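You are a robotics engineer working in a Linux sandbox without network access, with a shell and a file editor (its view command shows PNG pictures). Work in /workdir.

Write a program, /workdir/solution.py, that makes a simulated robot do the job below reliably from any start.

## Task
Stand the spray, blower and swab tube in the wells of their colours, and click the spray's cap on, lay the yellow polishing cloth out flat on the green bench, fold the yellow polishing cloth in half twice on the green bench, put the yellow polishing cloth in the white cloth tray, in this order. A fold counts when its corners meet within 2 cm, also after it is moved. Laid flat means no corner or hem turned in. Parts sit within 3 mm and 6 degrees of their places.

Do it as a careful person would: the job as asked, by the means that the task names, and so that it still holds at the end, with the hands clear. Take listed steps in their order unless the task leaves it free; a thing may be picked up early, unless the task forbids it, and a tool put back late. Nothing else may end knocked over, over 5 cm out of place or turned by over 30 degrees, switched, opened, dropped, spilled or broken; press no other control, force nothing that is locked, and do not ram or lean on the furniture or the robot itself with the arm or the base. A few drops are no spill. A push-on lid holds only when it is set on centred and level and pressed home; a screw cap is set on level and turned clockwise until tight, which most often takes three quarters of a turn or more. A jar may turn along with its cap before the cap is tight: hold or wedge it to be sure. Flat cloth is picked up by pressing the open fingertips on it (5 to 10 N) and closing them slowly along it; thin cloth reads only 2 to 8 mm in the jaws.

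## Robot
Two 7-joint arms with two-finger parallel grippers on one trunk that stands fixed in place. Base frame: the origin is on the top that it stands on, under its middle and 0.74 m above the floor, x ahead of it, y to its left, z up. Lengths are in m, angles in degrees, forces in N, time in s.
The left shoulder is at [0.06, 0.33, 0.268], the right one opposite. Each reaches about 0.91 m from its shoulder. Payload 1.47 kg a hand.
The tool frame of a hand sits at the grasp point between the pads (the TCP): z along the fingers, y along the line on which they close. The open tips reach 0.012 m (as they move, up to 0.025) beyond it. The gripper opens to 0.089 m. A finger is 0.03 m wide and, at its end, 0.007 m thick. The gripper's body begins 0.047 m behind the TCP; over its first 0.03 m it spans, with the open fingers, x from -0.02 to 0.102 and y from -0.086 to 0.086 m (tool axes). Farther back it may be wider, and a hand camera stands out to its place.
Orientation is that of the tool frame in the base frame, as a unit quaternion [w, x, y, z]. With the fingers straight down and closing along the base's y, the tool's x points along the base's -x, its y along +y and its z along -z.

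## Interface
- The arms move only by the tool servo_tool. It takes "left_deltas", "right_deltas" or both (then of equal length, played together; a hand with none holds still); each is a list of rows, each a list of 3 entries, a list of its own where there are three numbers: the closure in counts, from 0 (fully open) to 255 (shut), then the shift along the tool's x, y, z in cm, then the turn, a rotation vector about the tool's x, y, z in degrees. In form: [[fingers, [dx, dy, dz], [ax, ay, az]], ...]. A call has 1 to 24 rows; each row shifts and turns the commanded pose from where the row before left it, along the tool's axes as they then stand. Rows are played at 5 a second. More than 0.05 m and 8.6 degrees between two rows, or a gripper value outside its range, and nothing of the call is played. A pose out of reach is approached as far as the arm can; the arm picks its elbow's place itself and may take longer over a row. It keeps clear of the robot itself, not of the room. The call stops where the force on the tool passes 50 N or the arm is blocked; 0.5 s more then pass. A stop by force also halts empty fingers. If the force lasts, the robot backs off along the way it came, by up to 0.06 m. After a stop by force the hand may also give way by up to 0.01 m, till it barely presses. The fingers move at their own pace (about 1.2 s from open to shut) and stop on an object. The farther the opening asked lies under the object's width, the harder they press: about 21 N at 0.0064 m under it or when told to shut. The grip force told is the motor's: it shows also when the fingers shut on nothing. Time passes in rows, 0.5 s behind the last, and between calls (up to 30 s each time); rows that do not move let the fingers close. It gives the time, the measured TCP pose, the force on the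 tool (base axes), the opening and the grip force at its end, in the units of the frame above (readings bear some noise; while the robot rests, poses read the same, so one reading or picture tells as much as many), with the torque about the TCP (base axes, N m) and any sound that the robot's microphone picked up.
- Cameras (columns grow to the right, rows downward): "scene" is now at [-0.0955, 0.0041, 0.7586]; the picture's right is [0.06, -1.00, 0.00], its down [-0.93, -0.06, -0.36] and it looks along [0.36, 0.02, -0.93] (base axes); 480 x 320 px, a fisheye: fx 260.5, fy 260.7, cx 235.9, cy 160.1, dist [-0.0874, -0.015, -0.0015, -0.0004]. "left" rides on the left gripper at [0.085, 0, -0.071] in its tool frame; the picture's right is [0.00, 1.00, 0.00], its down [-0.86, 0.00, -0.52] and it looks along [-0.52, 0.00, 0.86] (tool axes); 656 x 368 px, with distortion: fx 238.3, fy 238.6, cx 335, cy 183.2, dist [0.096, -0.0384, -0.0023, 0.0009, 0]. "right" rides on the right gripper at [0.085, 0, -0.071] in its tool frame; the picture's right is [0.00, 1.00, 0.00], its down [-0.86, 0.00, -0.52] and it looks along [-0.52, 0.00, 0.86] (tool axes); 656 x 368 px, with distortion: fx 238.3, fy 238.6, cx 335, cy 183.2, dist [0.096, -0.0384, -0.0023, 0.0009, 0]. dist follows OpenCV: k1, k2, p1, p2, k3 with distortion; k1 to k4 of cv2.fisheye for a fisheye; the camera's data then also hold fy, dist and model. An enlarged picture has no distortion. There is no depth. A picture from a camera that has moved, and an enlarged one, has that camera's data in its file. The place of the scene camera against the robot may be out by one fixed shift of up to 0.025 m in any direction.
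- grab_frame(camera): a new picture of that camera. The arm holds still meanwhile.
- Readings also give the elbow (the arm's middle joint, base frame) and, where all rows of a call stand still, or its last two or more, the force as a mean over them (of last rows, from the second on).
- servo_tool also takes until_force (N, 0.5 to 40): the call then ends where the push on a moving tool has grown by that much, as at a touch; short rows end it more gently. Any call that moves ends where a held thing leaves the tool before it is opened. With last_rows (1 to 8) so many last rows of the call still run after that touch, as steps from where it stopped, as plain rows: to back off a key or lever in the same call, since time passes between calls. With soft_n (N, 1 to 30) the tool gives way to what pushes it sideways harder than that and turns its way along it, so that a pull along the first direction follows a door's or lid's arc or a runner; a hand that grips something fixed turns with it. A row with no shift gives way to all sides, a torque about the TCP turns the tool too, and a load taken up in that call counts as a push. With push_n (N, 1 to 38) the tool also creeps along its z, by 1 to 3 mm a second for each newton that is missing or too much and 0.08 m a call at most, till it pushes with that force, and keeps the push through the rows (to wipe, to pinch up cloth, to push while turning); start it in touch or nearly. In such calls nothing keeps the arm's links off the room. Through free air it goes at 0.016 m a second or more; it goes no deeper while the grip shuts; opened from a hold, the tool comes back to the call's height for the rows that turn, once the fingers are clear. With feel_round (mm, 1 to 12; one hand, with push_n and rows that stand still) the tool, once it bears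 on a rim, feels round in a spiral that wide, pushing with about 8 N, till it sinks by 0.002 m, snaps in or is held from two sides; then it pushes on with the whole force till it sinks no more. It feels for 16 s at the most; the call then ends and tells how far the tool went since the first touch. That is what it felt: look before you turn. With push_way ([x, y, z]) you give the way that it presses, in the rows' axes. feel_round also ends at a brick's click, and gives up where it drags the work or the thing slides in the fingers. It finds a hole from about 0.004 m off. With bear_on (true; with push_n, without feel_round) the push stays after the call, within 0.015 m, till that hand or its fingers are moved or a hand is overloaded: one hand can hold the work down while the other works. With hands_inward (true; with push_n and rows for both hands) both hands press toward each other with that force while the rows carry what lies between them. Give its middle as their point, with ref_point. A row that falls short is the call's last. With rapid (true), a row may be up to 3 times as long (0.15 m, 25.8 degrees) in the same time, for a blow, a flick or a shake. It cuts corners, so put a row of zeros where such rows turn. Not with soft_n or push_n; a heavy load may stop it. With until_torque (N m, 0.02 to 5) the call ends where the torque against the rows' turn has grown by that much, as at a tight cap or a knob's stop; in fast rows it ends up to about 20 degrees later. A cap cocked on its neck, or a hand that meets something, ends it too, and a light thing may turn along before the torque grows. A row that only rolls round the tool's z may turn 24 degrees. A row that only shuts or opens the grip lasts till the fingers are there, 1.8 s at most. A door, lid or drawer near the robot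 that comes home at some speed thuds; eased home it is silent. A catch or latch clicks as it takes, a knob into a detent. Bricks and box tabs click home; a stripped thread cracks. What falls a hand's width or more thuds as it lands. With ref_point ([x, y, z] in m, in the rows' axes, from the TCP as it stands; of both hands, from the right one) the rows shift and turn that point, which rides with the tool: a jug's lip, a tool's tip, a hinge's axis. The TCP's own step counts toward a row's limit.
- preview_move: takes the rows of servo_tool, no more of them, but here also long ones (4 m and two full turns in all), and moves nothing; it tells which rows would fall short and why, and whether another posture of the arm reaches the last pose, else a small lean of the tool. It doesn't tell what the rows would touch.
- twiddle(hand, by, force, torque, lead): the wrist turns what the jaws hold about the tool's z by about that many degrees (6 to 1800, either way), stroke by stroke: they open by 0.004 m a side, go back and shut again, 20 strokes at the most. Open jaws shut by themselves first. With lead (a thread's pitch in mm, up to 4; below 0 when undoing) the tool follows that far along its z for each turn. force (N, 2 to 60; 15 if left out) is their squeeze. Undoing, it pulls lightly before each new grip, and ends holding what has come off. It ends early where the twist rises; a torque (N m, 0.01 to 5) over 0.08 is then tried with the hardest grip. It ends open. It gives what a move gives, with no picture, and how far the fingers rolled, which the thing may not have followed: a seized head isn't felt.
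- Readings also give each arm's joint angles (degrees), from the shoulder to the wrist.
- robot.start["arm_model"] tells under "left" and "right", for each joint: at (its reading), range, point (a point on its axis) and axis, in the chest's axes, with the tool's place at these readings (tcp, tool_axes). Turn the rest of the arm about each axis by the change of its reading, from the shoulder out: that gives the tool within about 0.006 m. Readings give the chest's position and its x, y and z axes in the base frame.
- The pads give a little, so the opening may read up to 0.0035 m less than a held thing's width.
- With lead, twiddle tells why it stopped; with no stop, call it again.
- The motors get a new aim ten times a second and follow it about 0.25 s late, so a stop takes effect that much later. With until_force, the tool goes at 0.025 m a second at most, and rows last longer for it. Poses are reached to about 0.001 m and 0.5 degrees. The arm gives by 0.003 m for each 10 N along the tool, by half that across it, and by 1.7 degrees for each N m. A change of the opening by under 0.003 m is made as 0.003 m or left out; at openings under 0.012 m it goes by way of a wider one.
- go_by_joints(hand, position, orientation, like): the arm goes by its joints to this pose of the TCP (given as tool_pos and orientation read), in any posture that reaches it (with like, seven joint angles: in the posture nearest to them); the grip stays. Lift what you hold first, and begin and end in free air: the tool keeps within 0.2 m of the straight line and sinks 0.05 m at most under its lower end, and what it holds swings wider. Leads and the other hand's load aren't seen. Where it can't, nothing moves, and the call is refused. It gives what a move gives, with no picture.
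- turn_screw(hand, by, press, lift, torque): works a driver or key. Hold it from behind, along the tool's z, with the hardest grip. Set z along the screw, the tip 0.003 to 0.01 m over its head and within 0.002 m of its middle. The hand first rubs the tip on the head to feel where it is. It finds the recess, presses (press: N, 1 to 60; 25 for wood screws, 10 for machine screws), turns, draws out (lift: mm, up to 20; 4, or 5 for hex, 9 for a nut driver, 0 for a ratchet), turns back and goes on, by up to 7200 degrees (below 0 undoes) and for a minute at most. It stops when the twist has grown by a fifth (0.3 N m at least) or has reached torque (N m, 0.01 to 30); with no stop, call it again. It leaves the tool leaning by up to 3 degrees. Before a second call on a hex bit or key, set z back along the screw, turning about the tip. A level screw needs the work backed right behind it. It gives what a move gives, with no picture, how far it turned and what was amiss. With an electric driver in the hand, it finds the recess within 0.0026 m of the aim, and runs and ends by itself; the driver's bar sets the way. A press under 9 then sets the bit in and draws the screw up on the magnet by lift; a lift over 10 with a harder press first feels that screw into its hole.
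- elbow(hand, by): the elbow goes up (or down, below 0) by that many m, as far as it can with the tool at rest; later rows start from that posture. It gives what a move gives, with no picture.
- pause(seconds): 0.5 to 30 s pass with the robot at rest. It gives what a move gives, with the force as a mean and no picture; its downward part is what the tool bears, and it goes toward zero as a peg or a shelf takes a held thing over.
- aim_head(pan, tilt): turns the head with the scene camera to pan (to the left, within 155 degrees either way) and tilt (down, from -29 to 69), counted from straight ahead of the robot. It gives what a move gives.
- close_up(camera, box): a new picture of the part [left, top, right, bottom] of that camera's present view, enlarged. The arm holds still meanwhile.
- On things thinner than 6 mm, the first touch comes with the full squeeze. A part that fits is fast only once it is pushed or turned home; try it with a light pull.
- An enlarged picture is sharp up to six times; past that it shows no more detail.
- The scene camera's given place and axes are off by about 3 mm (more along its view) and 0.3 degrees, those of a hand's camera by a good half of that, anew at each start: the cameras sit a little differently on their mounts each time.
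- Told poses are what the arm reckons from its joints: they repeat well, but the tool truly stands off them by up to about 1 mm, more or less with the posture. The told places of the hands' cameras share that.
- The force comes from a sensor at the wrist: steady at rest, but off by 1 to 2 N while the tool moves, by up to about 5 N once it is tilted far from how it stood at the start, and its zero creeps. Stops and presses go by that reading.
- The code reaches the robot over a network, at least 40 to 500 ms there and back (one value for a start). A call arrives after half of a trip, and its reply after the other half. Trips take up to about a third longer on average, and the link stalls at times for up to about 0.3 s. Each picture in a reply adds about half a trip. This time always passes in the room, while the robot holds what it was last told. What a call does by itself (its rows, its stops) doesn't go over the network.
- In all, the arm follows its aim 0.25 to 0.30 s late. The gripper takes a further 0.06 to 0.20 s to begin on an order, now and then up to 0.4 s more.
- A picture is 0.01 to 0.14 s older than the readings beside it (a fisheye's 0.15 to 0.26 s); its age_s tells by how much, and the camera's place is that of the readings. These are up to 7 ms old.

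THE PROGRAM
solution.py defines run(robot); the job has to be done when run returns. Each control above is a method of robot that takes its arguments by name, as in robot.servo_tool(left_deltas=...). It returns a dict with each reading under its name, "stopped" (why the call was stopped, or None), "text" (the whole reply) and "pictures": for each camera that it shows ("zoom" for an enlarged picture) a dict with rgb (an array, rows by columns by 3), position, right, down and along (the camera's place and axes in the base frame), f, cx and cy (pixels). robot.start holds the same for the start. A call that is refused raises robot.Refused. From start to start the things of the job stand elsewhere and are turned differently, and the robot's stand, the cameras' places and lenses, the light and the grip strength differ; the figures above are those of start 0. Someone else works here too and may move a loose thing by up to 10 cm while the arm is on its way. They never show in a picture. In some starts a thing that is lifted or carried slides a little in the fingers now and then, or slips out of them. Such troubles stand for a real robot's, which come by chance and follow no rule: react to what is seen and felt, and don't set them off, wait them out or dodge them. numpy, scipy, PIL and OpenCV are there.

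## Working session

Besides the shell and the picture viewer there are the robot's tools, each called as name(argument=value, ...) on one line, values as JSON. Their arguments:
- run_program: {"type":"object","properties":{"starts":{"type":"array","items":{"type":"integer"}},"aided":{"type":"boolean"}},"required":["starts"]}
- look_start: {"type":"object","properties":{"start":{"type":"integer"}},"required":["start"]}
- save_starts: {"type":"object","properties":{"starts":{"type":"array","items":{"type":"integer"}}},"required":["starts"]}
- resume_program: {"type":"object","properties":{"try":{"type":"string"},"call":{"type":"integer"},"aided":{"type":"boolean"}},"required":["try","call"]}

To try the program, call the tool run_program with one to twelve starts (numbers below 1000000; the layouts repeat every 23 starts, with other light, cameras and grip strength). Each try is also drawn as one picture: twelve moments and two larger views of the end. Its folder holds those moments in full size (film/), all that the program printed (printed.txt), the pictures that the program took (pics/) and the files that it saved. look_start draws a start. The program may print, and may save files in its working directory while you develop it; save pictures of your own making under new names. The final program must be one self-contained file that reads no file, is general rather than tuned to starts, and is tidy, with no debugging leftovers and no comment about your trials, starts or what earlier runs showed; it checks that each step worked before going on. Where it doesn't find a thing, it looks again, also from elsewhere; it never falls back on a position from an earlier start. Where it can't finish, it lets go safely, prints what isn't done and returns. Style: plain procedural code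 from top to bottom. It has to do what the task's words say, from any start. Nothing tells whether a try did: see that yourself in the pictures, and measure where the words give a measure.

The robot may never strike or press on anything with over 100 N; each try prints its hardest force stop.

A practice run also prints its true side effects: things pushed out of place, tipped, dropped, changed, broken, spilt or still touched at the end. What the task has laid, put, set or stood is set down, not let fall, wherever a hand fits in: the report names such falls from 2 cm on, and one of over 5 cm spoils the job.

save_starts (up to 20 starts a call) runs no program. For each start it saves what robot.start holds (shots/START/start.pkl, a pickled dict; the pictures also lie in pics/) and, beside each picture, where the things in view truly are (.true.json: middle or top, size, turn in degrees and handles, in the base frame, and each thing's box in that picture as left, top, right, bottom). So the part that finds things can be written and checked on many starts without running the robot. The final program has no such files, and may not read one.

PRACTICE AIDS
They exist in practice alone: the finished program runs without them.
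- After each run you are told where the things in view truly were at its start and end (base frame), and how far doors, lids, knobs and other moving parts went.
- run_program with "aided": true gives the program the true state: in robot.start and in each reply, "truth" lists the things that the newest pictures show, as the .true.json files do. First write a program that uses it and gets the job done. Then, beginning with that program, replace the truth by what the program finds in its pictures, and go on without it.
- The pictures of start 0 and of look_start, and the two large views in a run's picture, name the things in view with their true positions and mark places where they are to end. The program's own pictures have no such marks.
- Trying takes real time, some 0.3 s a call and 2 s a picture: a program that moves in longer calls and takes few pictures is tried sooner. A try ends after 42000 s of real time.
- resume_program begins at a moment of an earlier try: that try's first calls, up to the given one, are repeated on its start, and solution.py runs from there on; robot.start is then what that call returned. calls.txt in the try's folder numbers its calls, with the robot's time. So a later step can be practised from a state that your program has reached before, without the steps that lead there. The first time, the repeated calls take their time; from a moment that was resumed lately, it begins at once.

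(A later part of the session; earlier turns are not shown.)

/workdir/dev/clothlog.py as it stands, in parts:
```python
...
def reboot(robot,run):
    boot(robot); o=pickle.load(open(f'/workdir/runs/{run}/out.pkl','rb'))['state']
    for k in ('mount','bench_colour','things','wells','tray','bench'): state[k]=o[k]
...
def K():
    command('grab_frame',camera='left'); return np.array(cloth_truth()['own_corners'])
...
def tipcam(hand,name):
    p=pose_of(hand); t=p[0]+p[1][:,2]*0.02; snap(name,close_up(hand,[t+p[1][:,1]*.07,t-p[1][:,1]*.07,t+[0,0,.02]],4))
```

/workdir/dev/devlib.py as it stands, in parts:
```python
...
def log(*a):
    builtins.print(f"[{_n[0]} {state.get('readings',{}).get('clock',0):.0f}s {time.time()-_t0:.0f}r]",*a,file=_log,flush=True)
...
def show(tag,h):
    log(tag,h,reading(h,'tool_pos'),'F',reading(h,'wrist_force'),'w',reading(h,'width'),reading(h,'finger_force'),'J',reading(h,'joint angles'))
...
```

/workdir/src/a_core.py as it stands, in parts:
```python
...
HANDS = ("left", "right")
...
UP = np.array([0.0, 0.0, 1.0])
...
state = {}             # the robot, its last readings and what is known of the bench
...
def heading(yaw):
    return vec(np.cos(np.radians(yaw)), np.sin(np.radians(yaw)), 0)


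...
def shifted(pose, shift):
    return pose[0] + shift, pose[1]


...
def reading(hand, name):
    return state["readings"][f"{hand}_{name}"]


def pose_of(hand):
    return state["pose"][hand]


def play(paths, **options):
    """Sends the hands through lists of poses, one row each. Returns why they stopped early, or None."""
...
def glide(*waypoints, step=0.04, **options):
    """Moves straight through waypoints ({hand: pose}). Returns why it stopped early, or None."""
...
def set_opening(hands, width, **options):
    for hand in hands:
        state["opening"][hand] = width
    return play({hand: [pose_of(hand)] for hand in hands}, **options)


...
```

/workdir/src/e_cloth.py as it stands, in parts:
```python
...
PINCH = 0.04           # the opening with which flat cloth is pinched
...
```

```bash
cd /workdir; cat runs/028_start17/log.txt; cat runs/028_start17/calls.txt; cat dev/clothlog.py dev/e16.py dev/devlib.py dev/build.sh
```

```text
[8 13s 14r] A
[13 18s 20r] cloth open 0.24 top 0.06 [[0.352, 0.101, 0.001], [0.394, 0.172, 0.011], [0.196, 0.188, 0.002], [0.257, 0.045, 0.001]] sides [0.083 0.199 0.155 0.11 ]
[13 18s 20r] flat? [0.1382 0.1845 0.2086 0.1511] 0.048081683483292476 0.2541180620332684
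[13 18s 20r] pairs []
[17 26s 42r] pinched left 0.0032 0.0292
[26 50s 129r] cloth open 0.49 top 0.041 [[0.436, 0.177, 0.007], [0.434, 0.411, 0.008], [0.393, 0.177, 0.005], [0.376, -0.003, 0.009]] sides [0.234 0.238 0.181 0.19 ]
[26 50s 129r] flat? [0.2856 0.1916 0.3673 0.2192] 0.05019739811705714 0.5201553653818654
[26 50s 129r] pairs [(1.7, [0.37, -0.0], [0.38, 0.38]), (1.7, [0.38, 0.38], [0.37, -0.0]), (1.63, [0.37, -0.0], [0.44, 0.41]), (1.63, [0.44, 0.41], [0.37, -0.0])]
[31 60s 143r] pinched right 0.0021 0.0261
[32 62s 153r] pinched left 0.0104 0.0274
[35 70s 198r] STOP servo_tool stopped in row 5 (left hand): touch
[35 70s 198r] stretched 0.3760743129873581 [0.0021, 0.0091]
[41 84s 254r] STOP go_by_joints stopped (right hand): the force on the tool passed its limit at 81 N (the readings are from after the stop)
[41 84s 254r] TROUBLE a move fell short (stopped (right hand): the force on the tool passed its limit at 81 N (the readings are from after the stop); the commanded pose is now the measured one)
1 3.5 s go_by_joints
2 8.4 s go_by_joints
3 8.5 s grab_frame
4 8.6 s close_up
5 8.8 s grab_frame
6 13.0 s go_by_joints
7 13.1 s grab_frame
8 13.2 s close_up
9 15.8 s go_by_joints
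10 17.8 s go_by_joints
11 17.9 s grab_frame
12 18.0 s close_up
13 18.1 s grab_frame
14 20.1 s go_by_joints
15 22.0 s servo_tool
16 24.0 s servo_tool
17 26.2 s servo_tool
18 31.1 s servo_tool
19 36.5 s servo_tool
20 40.1 s servo_tool
21 41.3 s servo_tool
22 42.8 s servo_tool
23 44.4 s servo_tool
24 46.8 s go_by_joints
25 49.5 s servo_tool
26 49.5 s grab_frame
27 51.5 s go_by_joints
28 53.9 s go_by_joints
29 55.7 s servo_tool
30 57.7 s servo_tool
31 59.9 s servo_tool
32 62.0 s servo_tool
33 67.4 s servo_tool
34 68.8 s servo_tool
35 70.5 s servo_tool
36 76.0 s servo_tool
37 78.2 s servo_tool
38 79.4 s servo_tool
39 80.8 s servo_tool
40 82.6 s servo_tool
41 83.9 s go_by_joints
VIEWS=[]; LAST={}
def top_view(p,pts=None,tag=''):
    x,y=np.mgrid[.65:.05:-.002,.46:-.34:-.002]
    im=np.ascontiguousarray(sample(np.float32(p['rgb']),project(p,np.stack([x,y,0*x+.003],-1))).astype(np.uint8)[...,::-1])
    c=cloth_truth()
    if c:
        for i,k in enumerate(c['own_corners']): cv2.circle(im,UV(k),2,(255,0,0),-1); cv2.putText(im,f"{i}" + (f"^{k[2]*1000:.0f}" if k[2]>0.008 else ''),UV(k),0,.4,(255,0,0),1)
        tag+=f" open {c['lies_open']}"
    if pts is not None:
        for t in find_tips(pts): cv2.putText(im,f"{t['worth']*9.4:.0f}",tuple(np.add(UV(t['point']),(-8,12))),0,.35,(0,0,255),1)
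    cv2.putText(im,tag,(2,12),0,.45,(255,255,255),1)
    VIEWS.append(im); save_views()
def UV(q): return (int((.46-q[1])*500),int((.65-q[0])*500))
def save_views():
    v=VIEWS+[0*VIEWS[0]]*(-len(VIEWS)%4)
    cv2.imwrite('views.png',np.vstack([np.hstack(v[i:i+4]) for i in range(0,len(v),4)]))
_outline=cloth_outline
def cloth_outline(p,*a,**k):
    pts=_outline(p,*a,**k); cinfo('cloth'); top_view(p,pts,str(_n[0]))
    LAST.setdefault('shots',[]).append(dict(pic={k:v for k,v in p.items() if k not in('colour','blurred','smooth','light')},truth=cloth_truth(),pts=pts,call=_n[0]))
    pickle.dump(dict(shots=LAST['shots'],state={k:v for k,v in state.items() if k not in('robot','readings')}),open('out.pkl','wb'))
    return pts
_pinch=pinch
def pinch(poses,*a,**k):
    if VIEWS:
        for h,(q,R) in poses.items(): cv2.line(VIEWS[-1],UV(q-R[:,1]*.02),UV(q+R[:,1]*.02),(0,0,0) if h=='left' else (255,0,255),2)
        save_views()
    return _pinch(poses,*a,**k)
def reboot(robot,run):
    boot(robot); o=pickle.load(open(f'/workdir/runs/{run}/out.pkl','rb'))['state']
    for k in ('mount','bench_colour','things','wells','tray','bench'): state[k]=o[k]
def snap(name,p): cv2.imwrite(name+'.png',p['rgb'][...,::-1])
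def K():
    command('grab_frame',camera='left'); return np.array(cloth_truth()['own_corners'])
def rows(hand,items,**o):
    """items: (width, base-frame shift)"""
    R=pose_of(hand)[1]; state['opening'][hand]=items[-1][0]
    return command('servo_tool',**{hand+'_deltas':[[int(round(255*(1-w/OPEN))),(100*np.asarray(d,float)@R).tolist(),[0,0,0]] for w,d in items]},**o)
def tipcam(hand,name):
    p=pose_of(hand); t=p[0]+p[1][:,2]*0.02; snap(name,close_up(hand,[t+p[1][:,1]*.07,t-p[1][:,1]*.07,t+[0,0,.02]],4))
def run(robot):
    boot(robot)
    try:
        survey_bench(); state['option']='AB'[int(state['tray'][1]*20+100.9)%2]; log(state['option'])
        pts=spread_cloth(); log('FLAT'); stow_cloth(fold_cloth(pts))
    except Trouble as t: log('TROUBLE',t); print(t)


# ======== dev only
import builtins, pickle, time
np.set_printoptions(precision=4,suppress=True,linewidth=170)
_log=open('log.txt','w'); _t0=time.time(); _n=[0]; TRUTH={}
def log(*a):
    builtins.print(f"[{_n[0]} {state.get('readings',{}).get('clock',0):.0f}s {time.time()-_t0:.0f}r]",*a,file=_log,flush=True)
def note_truth(r):
    for t in r.get('truth') or []:
        if 'centre' in t: TRUTH[t['name']]=t
        elif t['name']=='green bench': TRUTH['bench']=t
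_command=command
def command(name,**kw):
    r=_command(name,**kw); _n[0]+=1; note_truth(r)
    if r.get('stopped'): log('STOP',name,r['stopped'][:110].replace('the force on the tool changed by as much as was asked','touch').split(';')[0])
    return r
def boot(robot):
    state.update(robot=robot,pose={},mount={},bench_colour={},things={},done=[],wells=None,tray=None,bench=False,heard="",doubts=[]); note_truth(robot.start)
    if 'left_tool_pos' not in robot.start: command('pause',seconds=0.5)
    else: take_readings(robot.start)
    state['opening']={h:(0 if reading(h,'width')<0.01 else min(OPEN,reading(h,'width'))) for h in HANDS}
def show(tag,h):
    log(tag,h,reading(h,'tool_pos'),'F',reading(h,'wrist_force'),'w',reading(h,'width'),reading(h,'finger_force'),'J',reading(h,'joint angles'))
def cloth_truth(): return TRUTH.get('yellow polishing cloth')
def cinfo(tag):
    c=cloth_truth()
    if not c: return None
    k=np.array(c['own_corners']); log(tag,'open',c['lies_open'],'top',c['top_z'],k.tolist(),'sides',norm(k-np.roll(k,-1,0)).round(3)); return k
NAMES={'spray':'cleaner spray','blower':'dust blower','swab tube':'swab tube','cap':'spray cap'}
def short(v):
    if isinstance(v,dict): return '{..}' if 'goal_yaw' not in v else short(tuple(v[k] for k in ('hand','yaw','tilt','goal_yaw')))+('' if v.get('home',1) else short(v['goal']))
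    if isinstance(v,np.ndarray): return str(v.round(4).tolist()) if v.size<=4 else '[]'
    if isinstance(v,(tuple,list)): return '('+','.join(short(x) for x in v[:5])+')'
    if isinstance(v,(float,np.floating)): return f'{v:.4g}'
    return str(v)
def trace(*names):
    for n in names:
        def wrapper(*a,_f=globals()[n],_n=n,**k):
            r=_f(*a,**k); log(_n,short(a),'->',short(r)); return r
        globals()[n]=wrapper
def true_place(name):
    t=TRUTH.get(NAMES[name]); return None if t is None else (t['centre'],t['tilt'])
cd /workdir; cat src/[a-y]_*.py dev/devlib.py "$@" > solution.py; python3 -m py_compile solution.py
```

```bash
cd /workdir; cat src/b_vision.py src/c_bench.py
```

```text
# ---------------------------------------------------------------- seeing

def project(picture, points):
    """Pixel places of points in the base frame."""
    seen = (np.asarray(points) - picture["position"]) @ picture["axes"].T
    depth = np.maximum(seen[..., 2], 1e-3)
    x, y = seen[..., 0] / depth, seen[..., 1] / depth
    k1, k2, p1, p2, k3 = picture["dist"]
    r2 = np.minimum(x * x + y * y, 3)
    scale = 1 + r2 * (k1 + r2 * (k2 + r2 * k3))
    x, y = x * scale + 2 * p1 * x * y + p2 * (r2 + 2 * x * x), y * scale + 2 * p2 * x * y + p1 * (r2 + 2 * y * y)
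    return np.stack([picture["cx"] + picture["f"] * x, picture["cy"] + picture["fy"] * y], -1)


def point_under(picture, pixel, z):
    """The point at height z that a pixel shows."""
    lens = vec([picture["f"], 0, picture["cx"]], [0, picture["fy"], picture["cy"]], [0, 0, 1])
    ray = np.append(cv2.undistortPoints(vec([pixel]), lens, vec(*picture["dist"])).ravel(), 1) @ picture["axes"]
    return picture["position"] + ray * (z - picture["position"][2]) / min(ray[2], -1e-3)


def ramp(values, low, high):
    return np.clip((values - low) / (high - low), 0, 1)


def develop(hand, shot):
    """Adds the corrected camera place and a map of each colour, judged against the bench's green.

    The camera's place is steadier than the tool's readings, so the hand's pose is taken from it."""
    picture = {"fy": shot["f"], "dist": np.zeros(5), **shot, "blurred": {},
               "axes": np.array([shot["right"], shot["down"], shot["along"]])}
    position, axes = pose_of(hand)
    mount = state["mount"].setdefault(hand, dict(
        picture, position=(shot["position"] - position) @ axes, axes=picture["axes"] @ axes, shift=np.zeros(3)))
    axes = Rotation.from_matrix(picture["axes"].T @ mount["axes"]).as_matrix()
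    state["pose"][hand] = shot["position"] - axes @ mount["position"], axes
    picture["position"] = shot["position"] + axes @ mount["shift"]
    picture["smooth"] = cv2.GaussianBlur(np.float32(shot["rgb"]), (0, 0), 0.8)
    r, g, b = cv2.split(picture["smooth"] + 4)
    warm, cold = np.log(r / g), np.log(b / g)
    greenish = (warm > -0.7) & (warm < -0.12) & (cold > -0.35) & (cold < 0.1) & (cold > warm)
    if greenish.mean() > 0.12 or hand not in state["bench_colour"]:
        state["bench_colour"][hand] = [np.median(channel[greenish]) for channel in (warm, cold, g)]
    bench_warm, bench_cold, bench_light = state["bench_colour"][hand]
    warm, cold, light = warm - bench_warm, cold - bench_cold, g / bench_light
    blue = cold - 0.5 * warm
    picture["light"] = light
    picture["colour"] = {
        "red": ramp(warm + np.minimum(cold, 0), 0.4, 0.9),
        "green": ramp(np.minimum(-warm, -cold), 0.04, 0.24),
        "blue": ramp(blue, 0.08, 0.28),
        "navy": ramp(blue, 0.2, 0.5),
        "pale": ramp(blue, 0.15, 0.28) * ramp(-blue, -0.55, -0.42) * ramp(light, 0.7, 0.9),
        "yellow": ramp(np.minimum(-cold, 2 * warm), 0.1, 0.45),
        "white": ramp(warm, 0.04, 0.16) * ramp(-np.abs(blue), -0.3, -0.2) * ramp(light, 0.8, 1.1),
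        "bench": ramp(-np.maximum(np.abs(warm), 2 * np.abs(cold)), -0.22, -0.14) * ramp(light, 0.3, 0.5),
        "dark": ramp(-light, -0.85, -0.4)}
    return picture


def photograph(hand):
    return develop(hand, command("grab_frame", camera=hand)["pictures"][hand])


def close_up(hand, points, margin=12):
    """An enlarged picture of these points, taken by a hand's camera."""
    position, axes = pose_of(hand)
    mount = state["mount"][hand]
    pixels = project(dict(mount, position=position + axes @ mount["position"], axes=mount["axes"] @ axes.T),
                     np.reshape(points, (-1, 3)))
    size = vec(*mount["rgb"].shape[1::-1])
    half = size / 2 * np.clip(((np.ptp(pixels, axis=0) + 2 * margin) / size).max(), 0.25, 1)
    middle = np.clip((pixels.min(0) + pixels.max(0)) / 2, half, size - half)
    box = [int(edge) for edge in (*(middle - half), *(middle + half))]
    return develop(hand, command("close_up", camera=hand, box=box)["pictures"]["zoom"])


def sample(image, pixels):
    pixels = np.float32(pixels)
    return cv2.remap(image, pixels.reshape(-1, pixels.shape[-2], 2), None, cv2.INTER_LINEAR)


def in_view(picture, points):
    pixels = project(picture, points)
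    return np.all((pixels > 2) & (pixels < vec(*picture["rgb"].shape[1::-1]) - 4), -1)


def bench_grid(cell):
    """The points of a map of the bench's top; rows run along x, columns along y."""
    x, y = np.mgrid[WALL_X:0.8:cell, -0.7:0.7:cell]
    return np.stack([x, y, 0 * x], -1)


def outline(picture, points, count=96):
    """Spots along the outline of a convex body in a picture, their outward normals, and its length."""
    hull = cv2.convexHull(np.float32(project(picture, points)))[:, 0]
    edges = np.roll(hull, -1, 0) - hull
    ends = np.cumsum(norm(edges) + 1e-6)
    marks = (np.arange(count) + 0.5) / count * ends[-1]
    index = np.searchsorted(ends, marks)
    ways = edges[index] / (norm(edges[index])[:, None] + 1e-6)
    return hull[index] + edges[index] - ways * (ends[index] - marks)[:, None], ways[:, ::-1] * [1, -1], ends[-1]


def contrast(picture, parts, gap, crisp=False):
    """How much of the outlines of coloured parts (colour, points) lies on that colour's border: 0 to 1.

    With crisp, a spot counts most where it lies on the very middle of the picture's edge."""
    total = length = 0
    for colour, points in parts:
        if (colour, gap) not in picture["blurred"]:
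            picture["blurred"][colour, gap] = cv2.GaussianBlur(picture["colour"][colour], (0, 0), gap / 2)
        spots, outward, size = outline(picture, points)
        inside, outside = sample(picture["blurred"][colour, gap], [spots - gap * outward, spots + gap * outward])
        worth = inside - outside
        if crisp:
            a, b, c, d = sample(picture["smooth"], [spots + k * outward for k in (-3.5, -0.8, 0.8, 3.5)])
            worth = np.maximum(worth, 0) * norm(b - c) / (norm(a - d) + 12)
        total, length = total + worth.mean() * size, length + size
    return total / length


def fit(picture, model, guess, reach):
    """Adjusts the parameters of model(parameters), starting about reach around a guess.

    Returns the score and the parameters."""
    best, reach = np.array(guess, float), np.array(reach)
    pixels = reach[0] * picture["f"] / norm(model(best)[0][1].mean(0) - picture["position"])
    for gap, crisp in ((np.clip(round(pixels), 2, 16), False), (np.clip(round(pixels / 3), 2, 5), False), (3, True)):
        steps = reach * (0.7 if crisp else gap) / pixels
        best = best + steps * optimize.minimize(
            lambda v: -contrast(picture, model(best + v * steps), gap, crisp), np.zeros(len(best)),
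            method="Nelder-Mead", options=dict(initial_simplex=np.eye(len(best) + 1, len(best), -1),
                                               xatol=0.06, fatol=1, maxfev=150)).x
    return contrast(picture, model(best), 2), best


def blobs(picture, colour, least=12):
    """The middles of the largest patches of a colour."""
    patches = cv2.morphologyEx(np.uint8(picture["colour"][colour] > 0.5), cv2.MORPH_OPEN, np.ones((3, 3)))
    _, _, stats, middles = cv2.connectedComponentsWithStats(patches)
    areas = stats[1:, cv2.CC_STAT_AREA]
    return [middles[1 + k] for k in np.argsort(-areas)[:6] if areas[k] >= least]


def blank(picture, parts):
    """A copy of a picture without the colours of these parts."""
    colours = dict(picture["colour"])
    for colour, points in parts:
        cover = np.ones_like(colours[colour])
        cv2.fillConvexPoly(cover, cv2.convexHull(np.int32(np.clip(project(picture, points), -5000, 5000))), 0)
        for name in ("blue", "navy", "pale") if colour in ("blue", "navy") else (colour,):
            colours[name] = colours[name] * cv2.erode(cover, np.ones((5, 5)))
    return dict(picture, colour=colours, blurred={})


def fingertips(pose):
    corners = [itertools.product((-0.0138, 0.0162), (s * 0.0444, s * 0.0514), (-0.007, 0.0103)) for s in (-1, 1)]
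    return [("dark", pose[0] + vec(*box) @ pose[1].T) for box in corners]


def calibrate_camera(hand):
    """Finds how a hand's camera truly sits, from where it sees the open fingertips."""
    photograph(hand)
    picture = close_up(hand, [points for _, points in fingertips(pose_of(hand))])
    pose = pose_of(hand)
    score, shift = fit(picture, lambda v: fingertips(shifted(pose, -pose[1] @ v)), np.zeros(3), [0.002] * 3)
    if score > 0.25 and norm(shift) < 0.008:
        state["mount"][hand]["shift"] += shift


# ---------------------------------------------------------------- the things on the bench

# Each thing is round: its coloured bands and its bulk are lists of (height, radius). The middle of the pads
# takes it at "grip" (height, thickness) where it stands, else at "waist". A thing's place is a pair (foot, axis).
THINGS = {
    "spray": dict(colour="pale", radius=0.017, height=0.11, grip=(0.068, 0.0335), waist=(0.062, 0.0335), bands=[
        ("blue", [(0, 0.0168), (0.0145, 0.0168)]), ("blue", [(0.0563, 0.0173), (0.079, 0.0168), (0.086, 0.008)])],
        bulk=[(0.086, 0.017), (0.116, 0.0135)], mark=("navy", 0.064)),
    "blower": dict(colour="red", radius=0.023, height=0.125, grip=(0.081, 0.014), waist=(0.03, 0.046), bands=[
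        ("red", [(0, 0.023), (0.0432, 0.023), (0.075, 0.007)]), ("dark", [(0.077, 0.0073), (0.124, 0.002)])],
        bulk=[(0.055, 0.023), (0.075, 0.016), (0.125, 0.007)], mark=("red", 0.01)),
    "swab tube": dict(colour="green", radius=0.0145, height=0.09, grip=(0.07, 0.029), waist=(0.055, 0.028), bands=[
        ("green", [(0, 0.0138), (0.0325, 0.0138)]), ("green", [(0.07, 0.0138), (0.08, 0.0145), (0.09, 0.0145)])],
        bulk=[(0.09, 0.015)], mark=("green", 0.026)),
    "cap": dict(colour="navy", radius=0.0135, height=0.03, grip=(0.024, 0.0266), waist=(0.024, 0.0266), bands=[
        ("navy", [(0, 0.0133), (0.0285, 0.0133)])],
        bulk=[(0.03, 0.0135)], mark=("navy", 0.015))}
WELL_OF = {"spray": "blue", "blower": "red", "swab tube": "green"}
WELL_RADIUS = {"green": 0.0187, "red": 0.0278, "blue": 0.0217}
WELL_FLOOR, WELL_RIM = 0.005, 0.0335
TRAY_HALF, TRAY_FLOOR, TRAY_RIM = vec(0.12, 0.10, 0), 0.004, 0.025
CIRCLE = np.array([heading(angle)[:2] for angle in range(0, 360, 12)])


def round_parts(bands, foot, axis=UP):
    a = unit(cross(axis, [0.3, 0.5, 0.01]))
    ring = CIRCLE @ [a, cross(axis, a)]
    return [(colour, np.vstack([foot + height * axis + radius * ring for height, radius in profile]))
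            for colour, profile in bands]


def thing_parts(name, foot, axis=UP):
    return round_parts(THINGS[name]["bands"], foot, axis)


def well_parts(colour, middle):
    radius = WELL_RADIUS[colour]
    return round_parts([(colour, [(WELL_FLOOR, radius), (WELL_RIM, radius)])], at_height(middle, 0))


def tray_parts(x, y, yaw):
    corners = vec(*itertools.product((-1, 1), (-1, 1), (0,))) * TRAY_HALF @ turn(UP, yaw).T + [x, y, 0]
    return [("white", np.vstack([corners + 0.002 * UP, corners + TRAY_RIM * UP]))]


def in_work_area(point):
    return WALL_X < point[0] < 0.75 and abs(point[1]) < 0.6


def find_wells(picture):
    """The middles of the rack's wells by colour, or None: three rings in a close row."""
    rings = {colour: [] for colour in WELL_RADIUS}
    for colour, found in rings.items():
        for pixel in blobs(picture, colour):
            guess = point_under(picture, pixel, 0.02)
            if in_work_area(guess):
                found.append(fit(picture, lambda v: well_parts(colour, v), guess[:2], [0.008] * 2))
    for trio in sorted(itertools.product(*rings.values()), key=lambda trio: -sum(score for score, _ in trio)):
        gaps = sorted(norm(a[1] - b[1]) for a, b in itertools.combinations(trio, 2))
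        if min(score for score, _ in trio) > 0.5 and gaps[1] < 0.075 and gaps[0] + gaps[1] - gaps[2] < 0.003:
            return {colour: at_height(middle, WELL_FLOOR) for colour, (_, middle) in zip(rings, trio)}
    return None


def find_tray(picture):
    """The tray's (x, y, yaw), or None."""
    fits = [fit(picture, lambda v: tray_parts(*v), [*guess[:2], yaw], [0.02, 0.02, 8])
            for guess in (point_under(picture, pixel, 0.015) for pixel in blobs(picture, "white", 3000))
            if in_work_area(guess) for yaw in (0, 45, 90, 135)]
    score, place = max(fits, key=lambda found: found[0], default=(0, None))
    return place if score > 0.55 and in_view(picture, tray_parts(*place)[0][1]).all() else None


def without_others(picture, name):
    """A picture without the wells and the other things whose colour could be taken for this one's."""
    parts = [part for colour, middle in state["wells"].items() for part in well_parts(colour, middle)]
    if name == "cap" and "spray" in state["things"]:
        parts += thing_parts("spray", *state["things"]["spray"])
    return blank(picture, parts)


def floor_at(point):
    """The height of what a loose thing rests on there."""
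    x, y, yaw = state["tray"]
    if any(norm((point - middle)[:2]) < 0.03 for middle in state["wells"].values()):
        return WELL_FLOOR
    inside = np.all(np.abs((point - [x, y, 0]) @ turn(UP, yaw))[:2] < TRAY_HALF[:2])
    return TRAY_FLOOR if inside else 0.0


def fit_standing(picture, name, guess, reach=0.008):
    z = floor_at(guess)
    score, found = fit(picture, lambda v: thing_parts(name, at_height(v, z)), guess[:2], [reach] * 2)
    return score, (at_height(found, z), UP)


def fit_lying(picture, name, middle, yaw, reach=0.008):
    thing = THINGS[name]

    def place(v):
        centre = at_height(v, floor_at(middle) + thing["radius"])
        return centre - heading(v[2]) * thing["height"] / 2, heading(v[2])
    score, found = fit(picture, lambda v: thing_parts(name, *place(v)), [*middle[:2], yaw], [reach, reach, 15])
    (foot, axis), (colour, height) = place(found), thing["mark"]
    mark = foot + height * axis + thing["radius"] * unit(cross(cross(axis, picture["position"] - foot), axis))
    return score * (0.7 + 0.3 * sample(picture["colour"][colour], project(picture, [[mark]]))[0, 0]), (foot, axis)


def find_thing(picture, name):
    """The score and the place of a loose thing's best match in a picture, standing or lying."""
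    thing, picture = THINGS[name], without_others(picture, name)
    spots = [(pixel, (profile[0][0] + profile[-1][0]) / 2)
             for pixel in blobs(picture, thing["colour"]) for _, profile in thing["bands"]]
    guesses = [point_under(picture, pixel, height) for pixel, height in spots]
    fits = [fit_standing(picture, name, guess) for guess in guesses if in_work_area(guess)]
    best = max(fits, key=lambda found: found[0], default=(0, None))
    if best[0] < 0.6:
        guesses = [(point_under(picture, pixel, thing["radius"]) + heading(yaw) * (thing["height"] / 2 - height), yaw)
                   for pixel, height in spots for yaw in range(0, 360, 20)]
        guesses = [(middle, yaw) for middle, yaw in guesses if in_work_area(middle)]
        guesses.sort(key=lambda guess: -contrast(picture, thing_parts(
            name, guess[0] - heading(guess[1]) * thing["height"] / 2, heading(guess[1])), 4))
        fits = [fit_lying(picture, name, *guess) for guess in guesses[:4]]
        foot, axis = max(fits, key=lambda found: found[0], default=(0, (np.zeros(3), UP)))[1]
        fits += [fit_lying(picture, name, foot + share * thing["height"] * axis, yaw_of(-axis)) for share in (0.3, 0.5)]
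        best = max([best] + [(score - 0.08, place) for score, place in fits], key=lambda found: found[0])
    return best


def spot_things(picture):
    """Notes the place of each loose thing that a picture shows, and returns their names."""
    seen = []
    for name in THINGS:
        if name not in state["done"]:
            score, place = find_thing(picture, name)
            if score > 0.3:
                state["things"][name] = place
                seen.append(name)
    return seen


def lookouts():
    return [("right", (vec(0.40, -0.27, 0.33), downward(90, 20))), ("right", (vec(0.38, -0.20, 0.26), downward(0, -10))),
            ("right", (vec(0.52, -0.36, 0.28), downward(-5, 5))), ("right", (vec(0.29, -0.14, 0.26), downward(50, -12))),
            ("right", (vec(0.30, -0.52, 0.26), downward(-50, -15))), ("right", (vec(0.45, -0.02, 0.33), downward(20, 15))),
            ("left", (vec(0.42, 0.20, 0.36), downward(0, 15))), ("left", (vec(0.29, 0.14, 0.26), downward(-50, -12)))]


def parking(hand):
    return vec(0.36, 0.52 * SIDE[hand], 0.27), downward(30 * SIDE[hand], -5)


def rise(hand):
    """Takes a hand up to travel height."""
    pose = pose_of(hand)
    if pose[0][2] < TRAVEL_Z - 0.01:
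        if abs(reading(hand, "joint angles")[2]) > 10:
            command("elbow", hand=hand, by=0.1)
        glide(*({hand: step} for step in approach(hand, pose)[2::-1]))


def send_alone(hand, pose):
    """Takes an empty hand to a pose in free air, with the other hand out of its way."""
    other = HANDS[hand == "left"]
    if pose_of(other)[0][1] * SIDE[other] < 0.4:
        rise(other)
        swing(other, parking(other))
    rise(hand)
    swing(hand, pose)


def look_from(hand, pose):
    """Takes a picture from a pose, and notes where it shows the bench's top."""
    state["opening"][hand] = OPEN
    send_alone(hand, pose)
    if reading(hand, "width") < OPEN - 0.003:
        set_opening([hand], OPEN)
    if hand not in state["mount"]:
        calibrate_camera(hand)
    picture = photograph(hand)
    state["bench"] = state["bench"] | (sample(picture["colour"]["bench"], project(picture, bench_grid(0.005))) > 0.5)
    return picture


def survey_bench():
    """Looks from one place after another until the rack, the tray and the loose things are found."""
    pictures = []
    for lookout in lookouts():
        pictures.append(look_from(*lookout))
        state["wells"] = state["wells"] or find_wells(pictures[-1])
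        if state["tray"] is None:
            state["tray"] = find_tray(pictures[-1])
        while pictures and state["wells"] and state["tray"] is not None:
            spot_things(pictures.pop(0))
        if len(state["things"]) == len(THINGS):
            break
    if pictures:
        raise Trouble("the rack or the tray was not found")
    bearing = yaw_of(state["wells"]["red"] - shoulder("right"))
    over = at_height(state["wells"]["red"], TRAVEL_Z) + 0.1 * heading(bearing), downward(bearing, -15)
    picture = look_from("right", unfolded("right", over))
    rings = [points for colour, middle in state["wells"].items() for _, points in well_parts(colour, middle)]
    state["wells"] = find_wells(close_up("right", rings, 20)) or find_wells(picture) or state["wells"]


def search_for(name):
    for lookout in lookouts():
        if name in spot_things(look_from(*lookout)):
            return
    raise Trouble(f"the {name} was not found")


def bench_posts(but=None):
    """Upright cylinders (x, y, radius, top) that cover what stands on the bench."""
    posts = robot_posts() + [(*middle[:2], WELL_RADIUS[colour], WELL_RIM) for colour, middle in state["wells"].items()]
    x, y, yaw = state["tray"]
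    rim = [TRAY_HALF * [a, b, 0] for a in np.linspace(-1, 1, 21) for b in np.linspace(-1, 1, 17)
           if 1 in (abs(a), abs(b))]
    posts += [(*(turn(UP, yaw) @ point + [x, y, 0])[:2], 0.003, TRAY_RIM) for point in rim]
    for name, (foot, axis) in state["things"].items():
        thing = THINGS[name]
        if name != but and axis[2] > 0.5:
            posts += [(*foot[:2], radius, foot[2] + top) for top, radius in thing["bulk"]]
        elif name != but:
            posts += [(*(foot + share * thing["height"] * axis)[:2], thing["radius"], foot[2] + thing["radius"])
                      for share in (0.1, 0.3, 0.5, 0.7, 0.9)]
    return np.array(posts)
```

```bash
cd /workdir; cat src/d_items.py
```

```text
# ---------------------------------------------------------------- standing things in the rack

PAD = 0.01             # from the TCP to the middle of the pads
CAP_SEAT = 0.086       # the height of the cap's foot on the spray
HOVER = 0.035          # how high a carried thing passes over its goal


def clearance(hand, poses, width, posts, load=()):
    """The least gap on the way through poses, below 0 where it is out of easy reach.

    load is a list of spheres (x, y, z, radius) in the tool frame."""
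    least, before = 1.0, None
    way = [between(a, b, share) for a, b in zip(poses, poses[1:])
           for share in np.arange(0, 1, 1 / (1 + int(max(norm(b[0] - a[0]) / 0.025, turn_between(a, b) / 12))))]
    for pose in poses[-1:] + way[::-1]:
        easy = posture(hand, pose)
        if easy is None or least <= 0 or (before is not None and np.abs(easy[0] - before).max() > 45):
            return -1.0
        spheres = hand_spheres(pose, width)
        carried = [(*(pose[0] + pose[1] @ sphere[:3]), sphere[3]) for sphere in load]
        least = min(least, gap_to_posts(np.vstack([spheres, *carried]), posts),
                    (spheres[:, 2] - spheres[:, 3] + 0.015 * (spheres[:, 3] < 0.01)).min(),
                    gap_to_posts(vec([*easy[2], 0.055]), robot_posts()))
        before = easy[0]
    return least


def grip_of(name, place):
    return THINGS[name]["grip" if place[1][2] > 0.5 else "waist"]


def yaws_for(place):
    """The hand's yaws that suit a standing or a lying thing."""
    return range(-180, 180, 15) if abs(place[1][2]) > 0.5 else [yaw_of(place[1]), yaw_of(-place[1])]


def grip_pose(name, place, yaw, tilt):
    axes = downward(yaw, tilt)
    pads = place[0] + grip_of(name, place)[0] * place[1]
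    if name == "blower" and place[1][2] > 0.5:
        return pads - FINGER_REACH * axes[:, 2], axes  # the tips alone bear on its tapering nozzle
    lowest = 0.0165 * np.cos(np.radians(tilt)) + 0.015 * abs(np.sin(np.radians(tilt)))
    pads[2] = max(pads[2], floor_at(pads) + lowest + 0.002)
    return pads - PAD * axes[:, 2], axes


def in_tool(pose, place):
    return (place[0] - pose[0]) @ pose[1], place[1] @ pose[1]


def set_pose(held, place, yaw):
    """The hand's pose that puts a held thing (its place in the tool frame) in a place."""
    tilt = np.arctan2(held[1][0], -held[1][2]) - np.arctan2(place[1] @ heading(yaw), place[1][2])
    axes = downward(yaw, np.degrees(tilt))
    return place[0] - axes @ held[0], axes


def load_spheres(name, held):
    thing = THINGS[name]
    heights = np.arange(0.008, thing["height"], 0.012)
    radii = [next(radius for top, radius in thing["bulk"] if top >= height) for height in heights]
    return [(*(held[0] + max(height, 0.7 * radius) * held[1]), radius) for height, radius in zip(heights, radii)]


def home_of(name):
    if name == "cap":
        return state["things"]["spray"][0] + CAP_SEAT * UP, UP
    return state["wells"][WELL_OF[name]], UP


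def spare_spots(posts):
    """Free spots on the bench, the handiest first."""
    room = cv2.distanceTransform(np.uint8(state["bench"]), cv2.DIST_L2, 5) * 0.005
    spots = bench_grid(0.005)[::6, ::6][room[::6, ::6] > 0.04]
    gaps = [min(gap_to_posts(vec([*spot, 0]), posts), 0.09) for spot in spots]
    order = np.argsort([abs(norm((spot - shoulder("right"))[:2]) - 0.48) + 0.2 * abs(spot[1] + 0.25) - 4 * gap
                        for spot, gap in zip(spots, gaps)])
    return [spots[k] for k in order if gaps[k] > 0.04]


def carry_route(hand, name, grip, goal, held, width, posts):
    """The lowest clear way from a grip to a pose just over the goal's rim, or None."""
    foot = goal[0] + goal[1] @ held[0]
    rim = WELL_FLOOR + THINGS["spray"]["height"] if foot[2] > CAP_SEAT else WELL_RIM
    over = shifted(goal, max(rim + HOVER - foot[2], HOVER) * UP)
    lifted = shifted(grip, 0.03 * UP)
    for lift, radius in itertools.product((0.0, 0.025, 0.05, 0.09, 0.12), (0.25, 0.3, 0.36)):
        z = goal[0][2] - foot[2] + WELL_RIM + HOVER + lift
        first, last = raised(lifted, z), raised(over, z)
        middle = raised(between(first, last, 0.5), last[0][2] - 0.03)
        route = [lifted, unfolded(hand, first, radius - 0.03), unfolded(hand, middle, radius),
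                 unfolded(hand, last, min(radius, 0.27)), over]
        if clearance(hand, route[1:], width, posts, load_spheres(name, held)) > 0.008 \
                and clearance(hand, route[:2], width, posts, load_spheres(name, held)) > 0.003:
            return route
    return None


def plan_transfer(hand, name, goals, slack):
    """The easiest way to take a thing to one of some places, or None. The jaws open by slack more than it needs."""
    place, posts = state["things"][name], bench_posts(but=name)
    width = grip_of(name, place)[1]
    choices = []

    def cost(pose, opening):
        gap = clearance(hand, approach(hand, pose), opening, posts)
        if gap < 0.003:
            return np.inf
        joints = posture(hand, pose)[0]
        return max(0.02 - gap, 0) / 0.008 + (joints[4] / 60) ** 2 + (joints[6] / 130) ** 2 + ramp(joints[3], 160, 177)

    for tilt in (0, -10, -20, -30, -40, -48, 12) if place[1][2] > 0.5 else (0, -20, -30, -36, 30, 45, 55, 62):
        puts, pairs = {}, []
        for yaw in yaws_for(place):
            grip = grip_pose(name, place, yaw, tilt)
            held, first = in_tool(grip, place), cost(grip, width + slack)
            kind = tuple(np.round(held[1], 2))
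            if first < np.inf and kind not in puts:
                puts[kind] = [(cost(set_pose(held, goal, to), width + 0.014), goal, to)
                              for goal in goals for to in yaws_for(goal)]
            pairs += [(abs(tilt) / 25 + first + second + abs(wrap(yaw - to)) / 180, yaw, tilt, goal, to)
                      for second, goal, to in puts.get(kind, []) if first + second < np.inf]
        choices += sorted(pairs, key=lambda pair: pair[0])[:12]
    for _, yaw, tilt, goal, to in sorted(choices, key=lambda choice: choice[0]):
        grip = grip_pose(name, place, yaw, tilt)
        held = in_tool(grip, place)
        if carry_route(hand, name, grip, set_pose(held, goal, to), held, width, posts):
            return dict(hand=hand, yaw=yaw, tilt=tilt, goal=goal, goal_yaw=to, opening=width + slack)
    return None


def handy_lies(name, spots, posts):
    """Ways to lay a thing on these spots, such that a slanted grip can then stand it up."""
    thing, places = THINGS[name], []
    for spot, aside in itertools.product(spots, (0, -25, 25)):
        yaw = yaw_of(spot - shoulder("right")) + aside
        place = spot + heading(yaw) * thing["height"] / 2 + thing["radius"] * UP, -heading(yaw)
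        if clearance("right", approach("right", grip_pose(name, place, yaw, 55)), 0.075, posts) > 0.006:
            places.append(place)
    return places[:18:3]


def choose_transfer(name):
    """Plans the way home for a thing; failing that, to stand it on a spare spot or to lay it there more handily."""
    standing, posts = state["things"][name][1][2] > 0.5, bench_posts(but=name)
    spots = spare_spots(posts)
    upright = [(spot, UP) for spot in spots[:24:4]]
    aims = ([home_of(name)], upright) if standing else (upright, handy_lies(name, spots[:40], posts))
    for hand, slack, goals in itertools.product(HANDS[::-1], (0.026, 0.01), aims):
        plan = plan_transfer(hand, name, goals, slack)
        if plan:
            return dict(plan, home=standing and goals is not upright)
    raise Trouble(f"there is no room to grip the {name}")


def thing_points(name, place):
    return np.vstack([points for _, points in thing_parts(name, *place)])


def refine_place(hand, name, place):
    """A thing's place as an enlarged picture shows it, or None if it is not there."""
    picture = without_others(close_up(hand, thing_points(name, place)), name)
    if abs(place[1][2]) > 0.5:
        score, found = fit_standing(picture, name, place[0], 0.003)
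    else:
        score, found = fit_lying(picture, name, place[0] + place[1] * THINGS[name]["height"] / 2, yaw_of(place[1]), 0.003)
    return found if score > 0.3 and norm(found[0] - place[0]) < 0.008 else None


def pick_up(name, plan):
    """Grips a thing, looking at it again on the way. Returns the grip's pose, or None if the thing is not as planned."""
    hand, place = plan["hand"], state["things"][name]
    width = grip_of(name, place)[1]
    way = approach(hand, grip_pose(name, place, plan["yaw"], plan["tilt"]))
    send_alone(hand, way[0])
    if hand not in state["mount"]:
        look_from(hand, way[0])
    state["opening"][hand] = plan["opening"]
    for pose in way[:2]:
        move({hand: pose})
        if name not in spot_things(photograph(hand)) and pose is way[1]:
            del state["things"][name]
            return None
        now = state["things"][name]
        if (norm(now[0] - place[0]) > 0.012 or now[1] @ place[1] < 0.98
                or clearance(hand, way, plan["opening"], bench_posts(but=name)) < 0):
            return None
    place = refine_place(hand, name, now)
    if place is None:
        return None
    yaw = min(yaws_for(place), key=lambda yaw: abs(wrap(yaw - plan["yaw"])))
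    state["things"][name], way = place, approach(hand, grip_pose(name, place, yaw, plan["tilt"]))
    move({hand: way[2]}, step=0.02)
    if glide({hand: way[3]}, step=0.005, until_force=5):
        return None
    set_opening([hand], 0)
    return way[3] if abs(reading(hand, "width") - width) < 0.007 else None


def press_down(hand, force, **options):
    closure = int(round(255 * (1 - state["opening"][hand] / OPEN)))
    command("servo_tool", **{f"{hand}_deltas": [[closure, [0, 0, 0], [0, 0, 0]]] * 6}, push_n=force,
            push_way=(-UP @ pose_of(hand)[1]).tolist(), **options)


def lower_to(hand, pose):
    """Lowers the held thing till it touches. Returns how far over the pose that was."""
    if not glide({hand: shifted(pose, 0.006 * UP)}, step=0.005, until_force=4):
        glide({hand: shifted(pose, -0.004 * UP)}, step=0.0015, until_force=4)
    return pose_of(hand)[0][2] - pose[0][2]


def carry(hand, route):
    """Takes the held thing through a route. Returns whether that went well."""
    return not (glide({hand: route[0]}, step=0.015) or glide(*({hand: pose} for pose in route[1:]), step=0.025))


def insert(hand, goal, feel):
    """Lowers the held thing into its well, feeling for the way in if told to. Returns whether it went in."""
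    short = lower_to(hand, goal)
    if short > 0.024 and feel:
        press_down(hand, 8, feel_round=6)
    elif 0.006 < short < 0.024:
        lower_to(hand, goal)
    return pose_of(hand)[0][2] - goal[0][2] < 0.02


def set_cap_on(hand, goal, feel):
    """Sets the held cap on the spray, and presses as hard as the grip allows. Returns whether it went on."""
    spray = state["things"]["spray"]
    score, found = fit_standing(close_up(hand, thing_points("spray", spray)), "spray", spray[0], 0.002)
    if score > 0.2 and norm(found[0] - spray[0]) < 0.004:
        goal, state["things"]["spray"] = shifted(goal, found[0] - spray[0]), found
    move({hand: raised(goal, pose_of(hand)[0][2])})
    state["heard"] = ""
    if lower_to(hand, goal) > 0.019 and feel:
        press_down(hand, 8, feel_round=4)
    for force in (10, 20):
        if not state["heard"] and pose_of(hand)[0][2] - goal[0][2] < 0.019:
            press_down(hand, force, bear_on=True)
    return pose_of(hand)[0][2] - goal[0][2] < 0.009 or bool(state["heard"])


def click_cap(hand):
    """Presses on the cap with shut fingertips, unless it has clicked already."""
    axes = pose_of(hand)[1]
    tip = vec(-0.014 * np.clip(10 * axes[2, 0], -1, 1), 0, FINGER_REACH)
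    for _ in range(2):
        if not state["heard"]:
            touch = home_of("cap")[0] + THINGS["cap"]["height"] * UP - axes @ tip, axes
            set_opening([hand], 0)
            move({hand: shifted(touch, 0.02 * UP)}, step=0.02)
            lower_to(hand, touch)
            for force in (24, 38, 38):
                if not state["heard"]:
                    press_down(hand, force, bear_on=True)
            move({hand: approach(hand, touch)[1]}, step=0.02)
    if not state["heard"]:
        state["doubts"].append("the cap was pressed on, but no click was heard")


def transfer(name, plan, feel):
    """Takes a thing to the place of a plan, else back to where it was. Returns whether it got there."""
    hand, grip = plan["hand"], pick_up(name, plan)
    place, route = state["things"].get(name), None
    if grip:
        held, width = in_tool(grip, place), grip_of(name, place)[1]
        goal = set_pose(held, plan["goal"], plan["goal_yaw"])
        route = carry_route(hand, name, grip, goal, held, width, bench_posts(but=name))
    if route is None:
        set_opening([hand], max(reading(hand, "width") + 0.014, state["opening"][hand], 0.04))
        return False
    there = carry(hand, route)
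    if there and plan["home"]:
        there = (set_cap_on if name == "cap" else insert)(hand, goal, feel)
    elif there:
        lower_to(hand, goal)
    if reading(hand, "width") < 0.002:
        del state["things"][name]
        return False
    if not there:
        here = pose_of(hand)[0]
        done = min(range(len(route)), key=lambda k: norm(route[k][0] - here))
        if carry(hand, [shifted(pose, 0.01 * UP) for pose in route[done::-1]]):
            lower_to(hand, grip)
    set_opening([hand], width + 0.014)
    state["things"][name] = plan["goal"] if there else place
    return there


def is_home(hand, name):
    """Whether a thing is seen standing in its place."""
    home = home_of(name)
    picture = close_up(hand, thing_points(name, home), 25)
    score, found = fit(picture, lambda v: thing_parts(name, home[0] + [*v, 0]), [0, 0], [0.002] * 2)
    log('is_home', name, score, found)
    return score > (0.3 if name in ("blower", "cap") else 0.17) and norm(found) < 0.008


def put_home(name):
    for attempt in range(10):
        if name not in state["things"]:
            command("pause", seconds=2)
            search_for(name)
        plan = choose_transfer(name)
        hand = plan["hand"]
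        if transfer(name, plan, feel=attempt % 3 == 2):
            move(*({hand: pose} for pose in approach(hand, pose_of(hand))[2:0:-1]))
            if plan["home"] and is_home(hand, name):
                if name == "cap":
                    click_cap(hand)
                state["done"].append(name)
                return
            if plan["home"] or name not in spot_things(photograph(hand)):
                del state["things"][name]
    raise Trouble(f"the {name} could not be put in its place")
```

View /workdir/runs/028_start17/film.png

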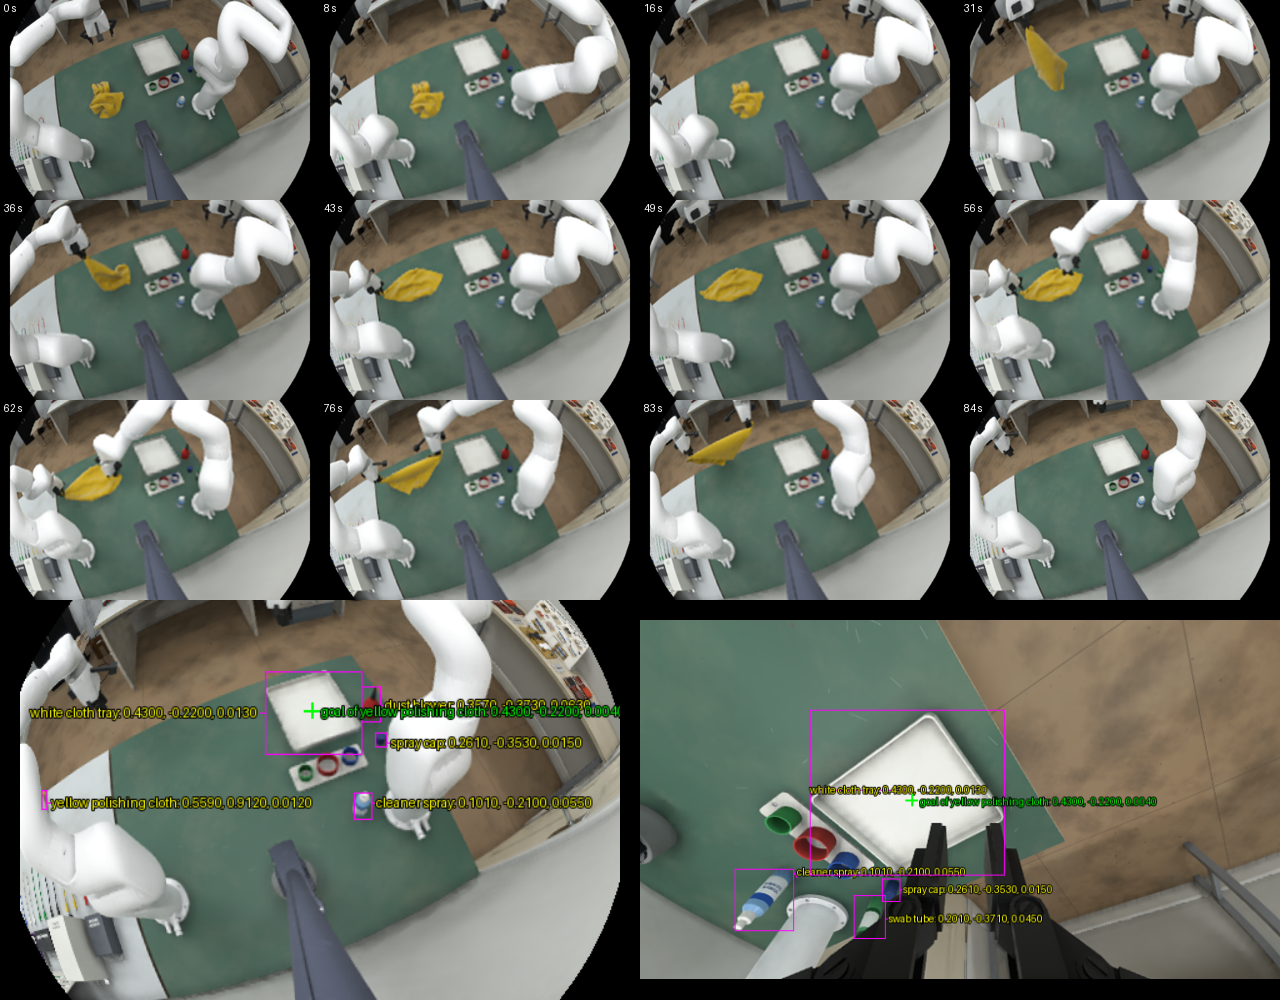

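```bash
cd /workdir; cat > dev/e17.py <<'EOF'
def run(robot):
    reboot(robot,'028_start17')
    for h in HANDS: show('held',h); tipcam(h,'a_'+h)
    for h in HANDS: state["opening"][h] = min(reading(h, "width") + 0.018, PINCH)
    r=play({h: [pose_of(h)] for h in HANDS}); log(state['readings']['text'])
    for h in HANDS: show('opened',h); tipcam(h,'b_'+h)
    glide({h: shifted(pose_of(h), 0.01 * heading(0) + 0.035 * UP) for h in HANDS}, step=0.01)
    for h in HANDS: show('up',h); tipcam(h,'c_'+h)
    glide({h: shifted(pose_of(h), 0.05 * UP) for h in HANDS}, step=0.02)
    for h in HANDS: show('up2',h); tipcam(h,'d_'+h)
    log(K())
    set_opening(HANDS,0.06)
    for h in HANDS: show('wide',h); tipcam(h,'e_'+h)
    log(K())
EOF
sh dev/build.sh dev/clothlog.py dev/e17.py
```

```text
(no output)
```

resume_program(try="028_start17", call=37, aided=true)

```text
start 17: the program ran to its end; ended at 85 s after 16 calls; force stops 0; side effects: polishing cloth is still touched; picture: runs/029_start17/film.png
truly, at the start (base frame, m): cleaner spray middle [0.101, -0.21, 0.055], turned 106.0 degrees; dust blower middle [0.357, -0.373, 0.063], turned 86.0 degrees; swab tube middle [0.201, -0.371, 0.045], turned -9.0 degrees; spray cap middle [0.261, -0.353, 0.015], turned 5.0 degrees; yellow polishing cloth middle [0.283, 0.134, 0.019], its own corners [[0.352, 0.101, 0.001], [0.394, 0.172, 0.011], [0.196, 0.188, 0.002], [0.257, 0.045, 0.001]], 24% lying open; green bench top [0.21, 0.0, 0.0], turned 90.0 degrees; white cloth tray top [0.43, -0.22, 0.004], turned 90.0 degrees; white cloth tray middle [0.43, -0.22, 0.013], turned 90.0 degrees
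truly, at the end (base frame, m): cleaner spray middle [0.101, -0.21, 0.055], turned 106.0 degrees; dust blower middle [0.357, -0.373, 0.063], turned 86.0 degrees; swab tube middle [0.201, -0.371, 0.045], turned -9.0 degrees; spray cap middle [0.261, -0.353, 0.015], turned 5.0 degrees; yellow polishing cloth middle [0.531, 0.177, 0.051], its own corners [[0.415, 0.213, 0.001], [0.563, 0.409, 0.052], [0.434, 0.14, 0.001], [0.564, -0.066, 0.095]], 36% lying open; green bench top [0.21, 0.0, 0.0], turned 90.0 degrees; white cloth tray top [0.43, -0.22, 0.004], turned 90.0 degrees; white cloth tray middle [0.43, -0.22, 0.013], turned 90.0 degrees; red test lead middle [0.258, 0.61, 0.003]
```

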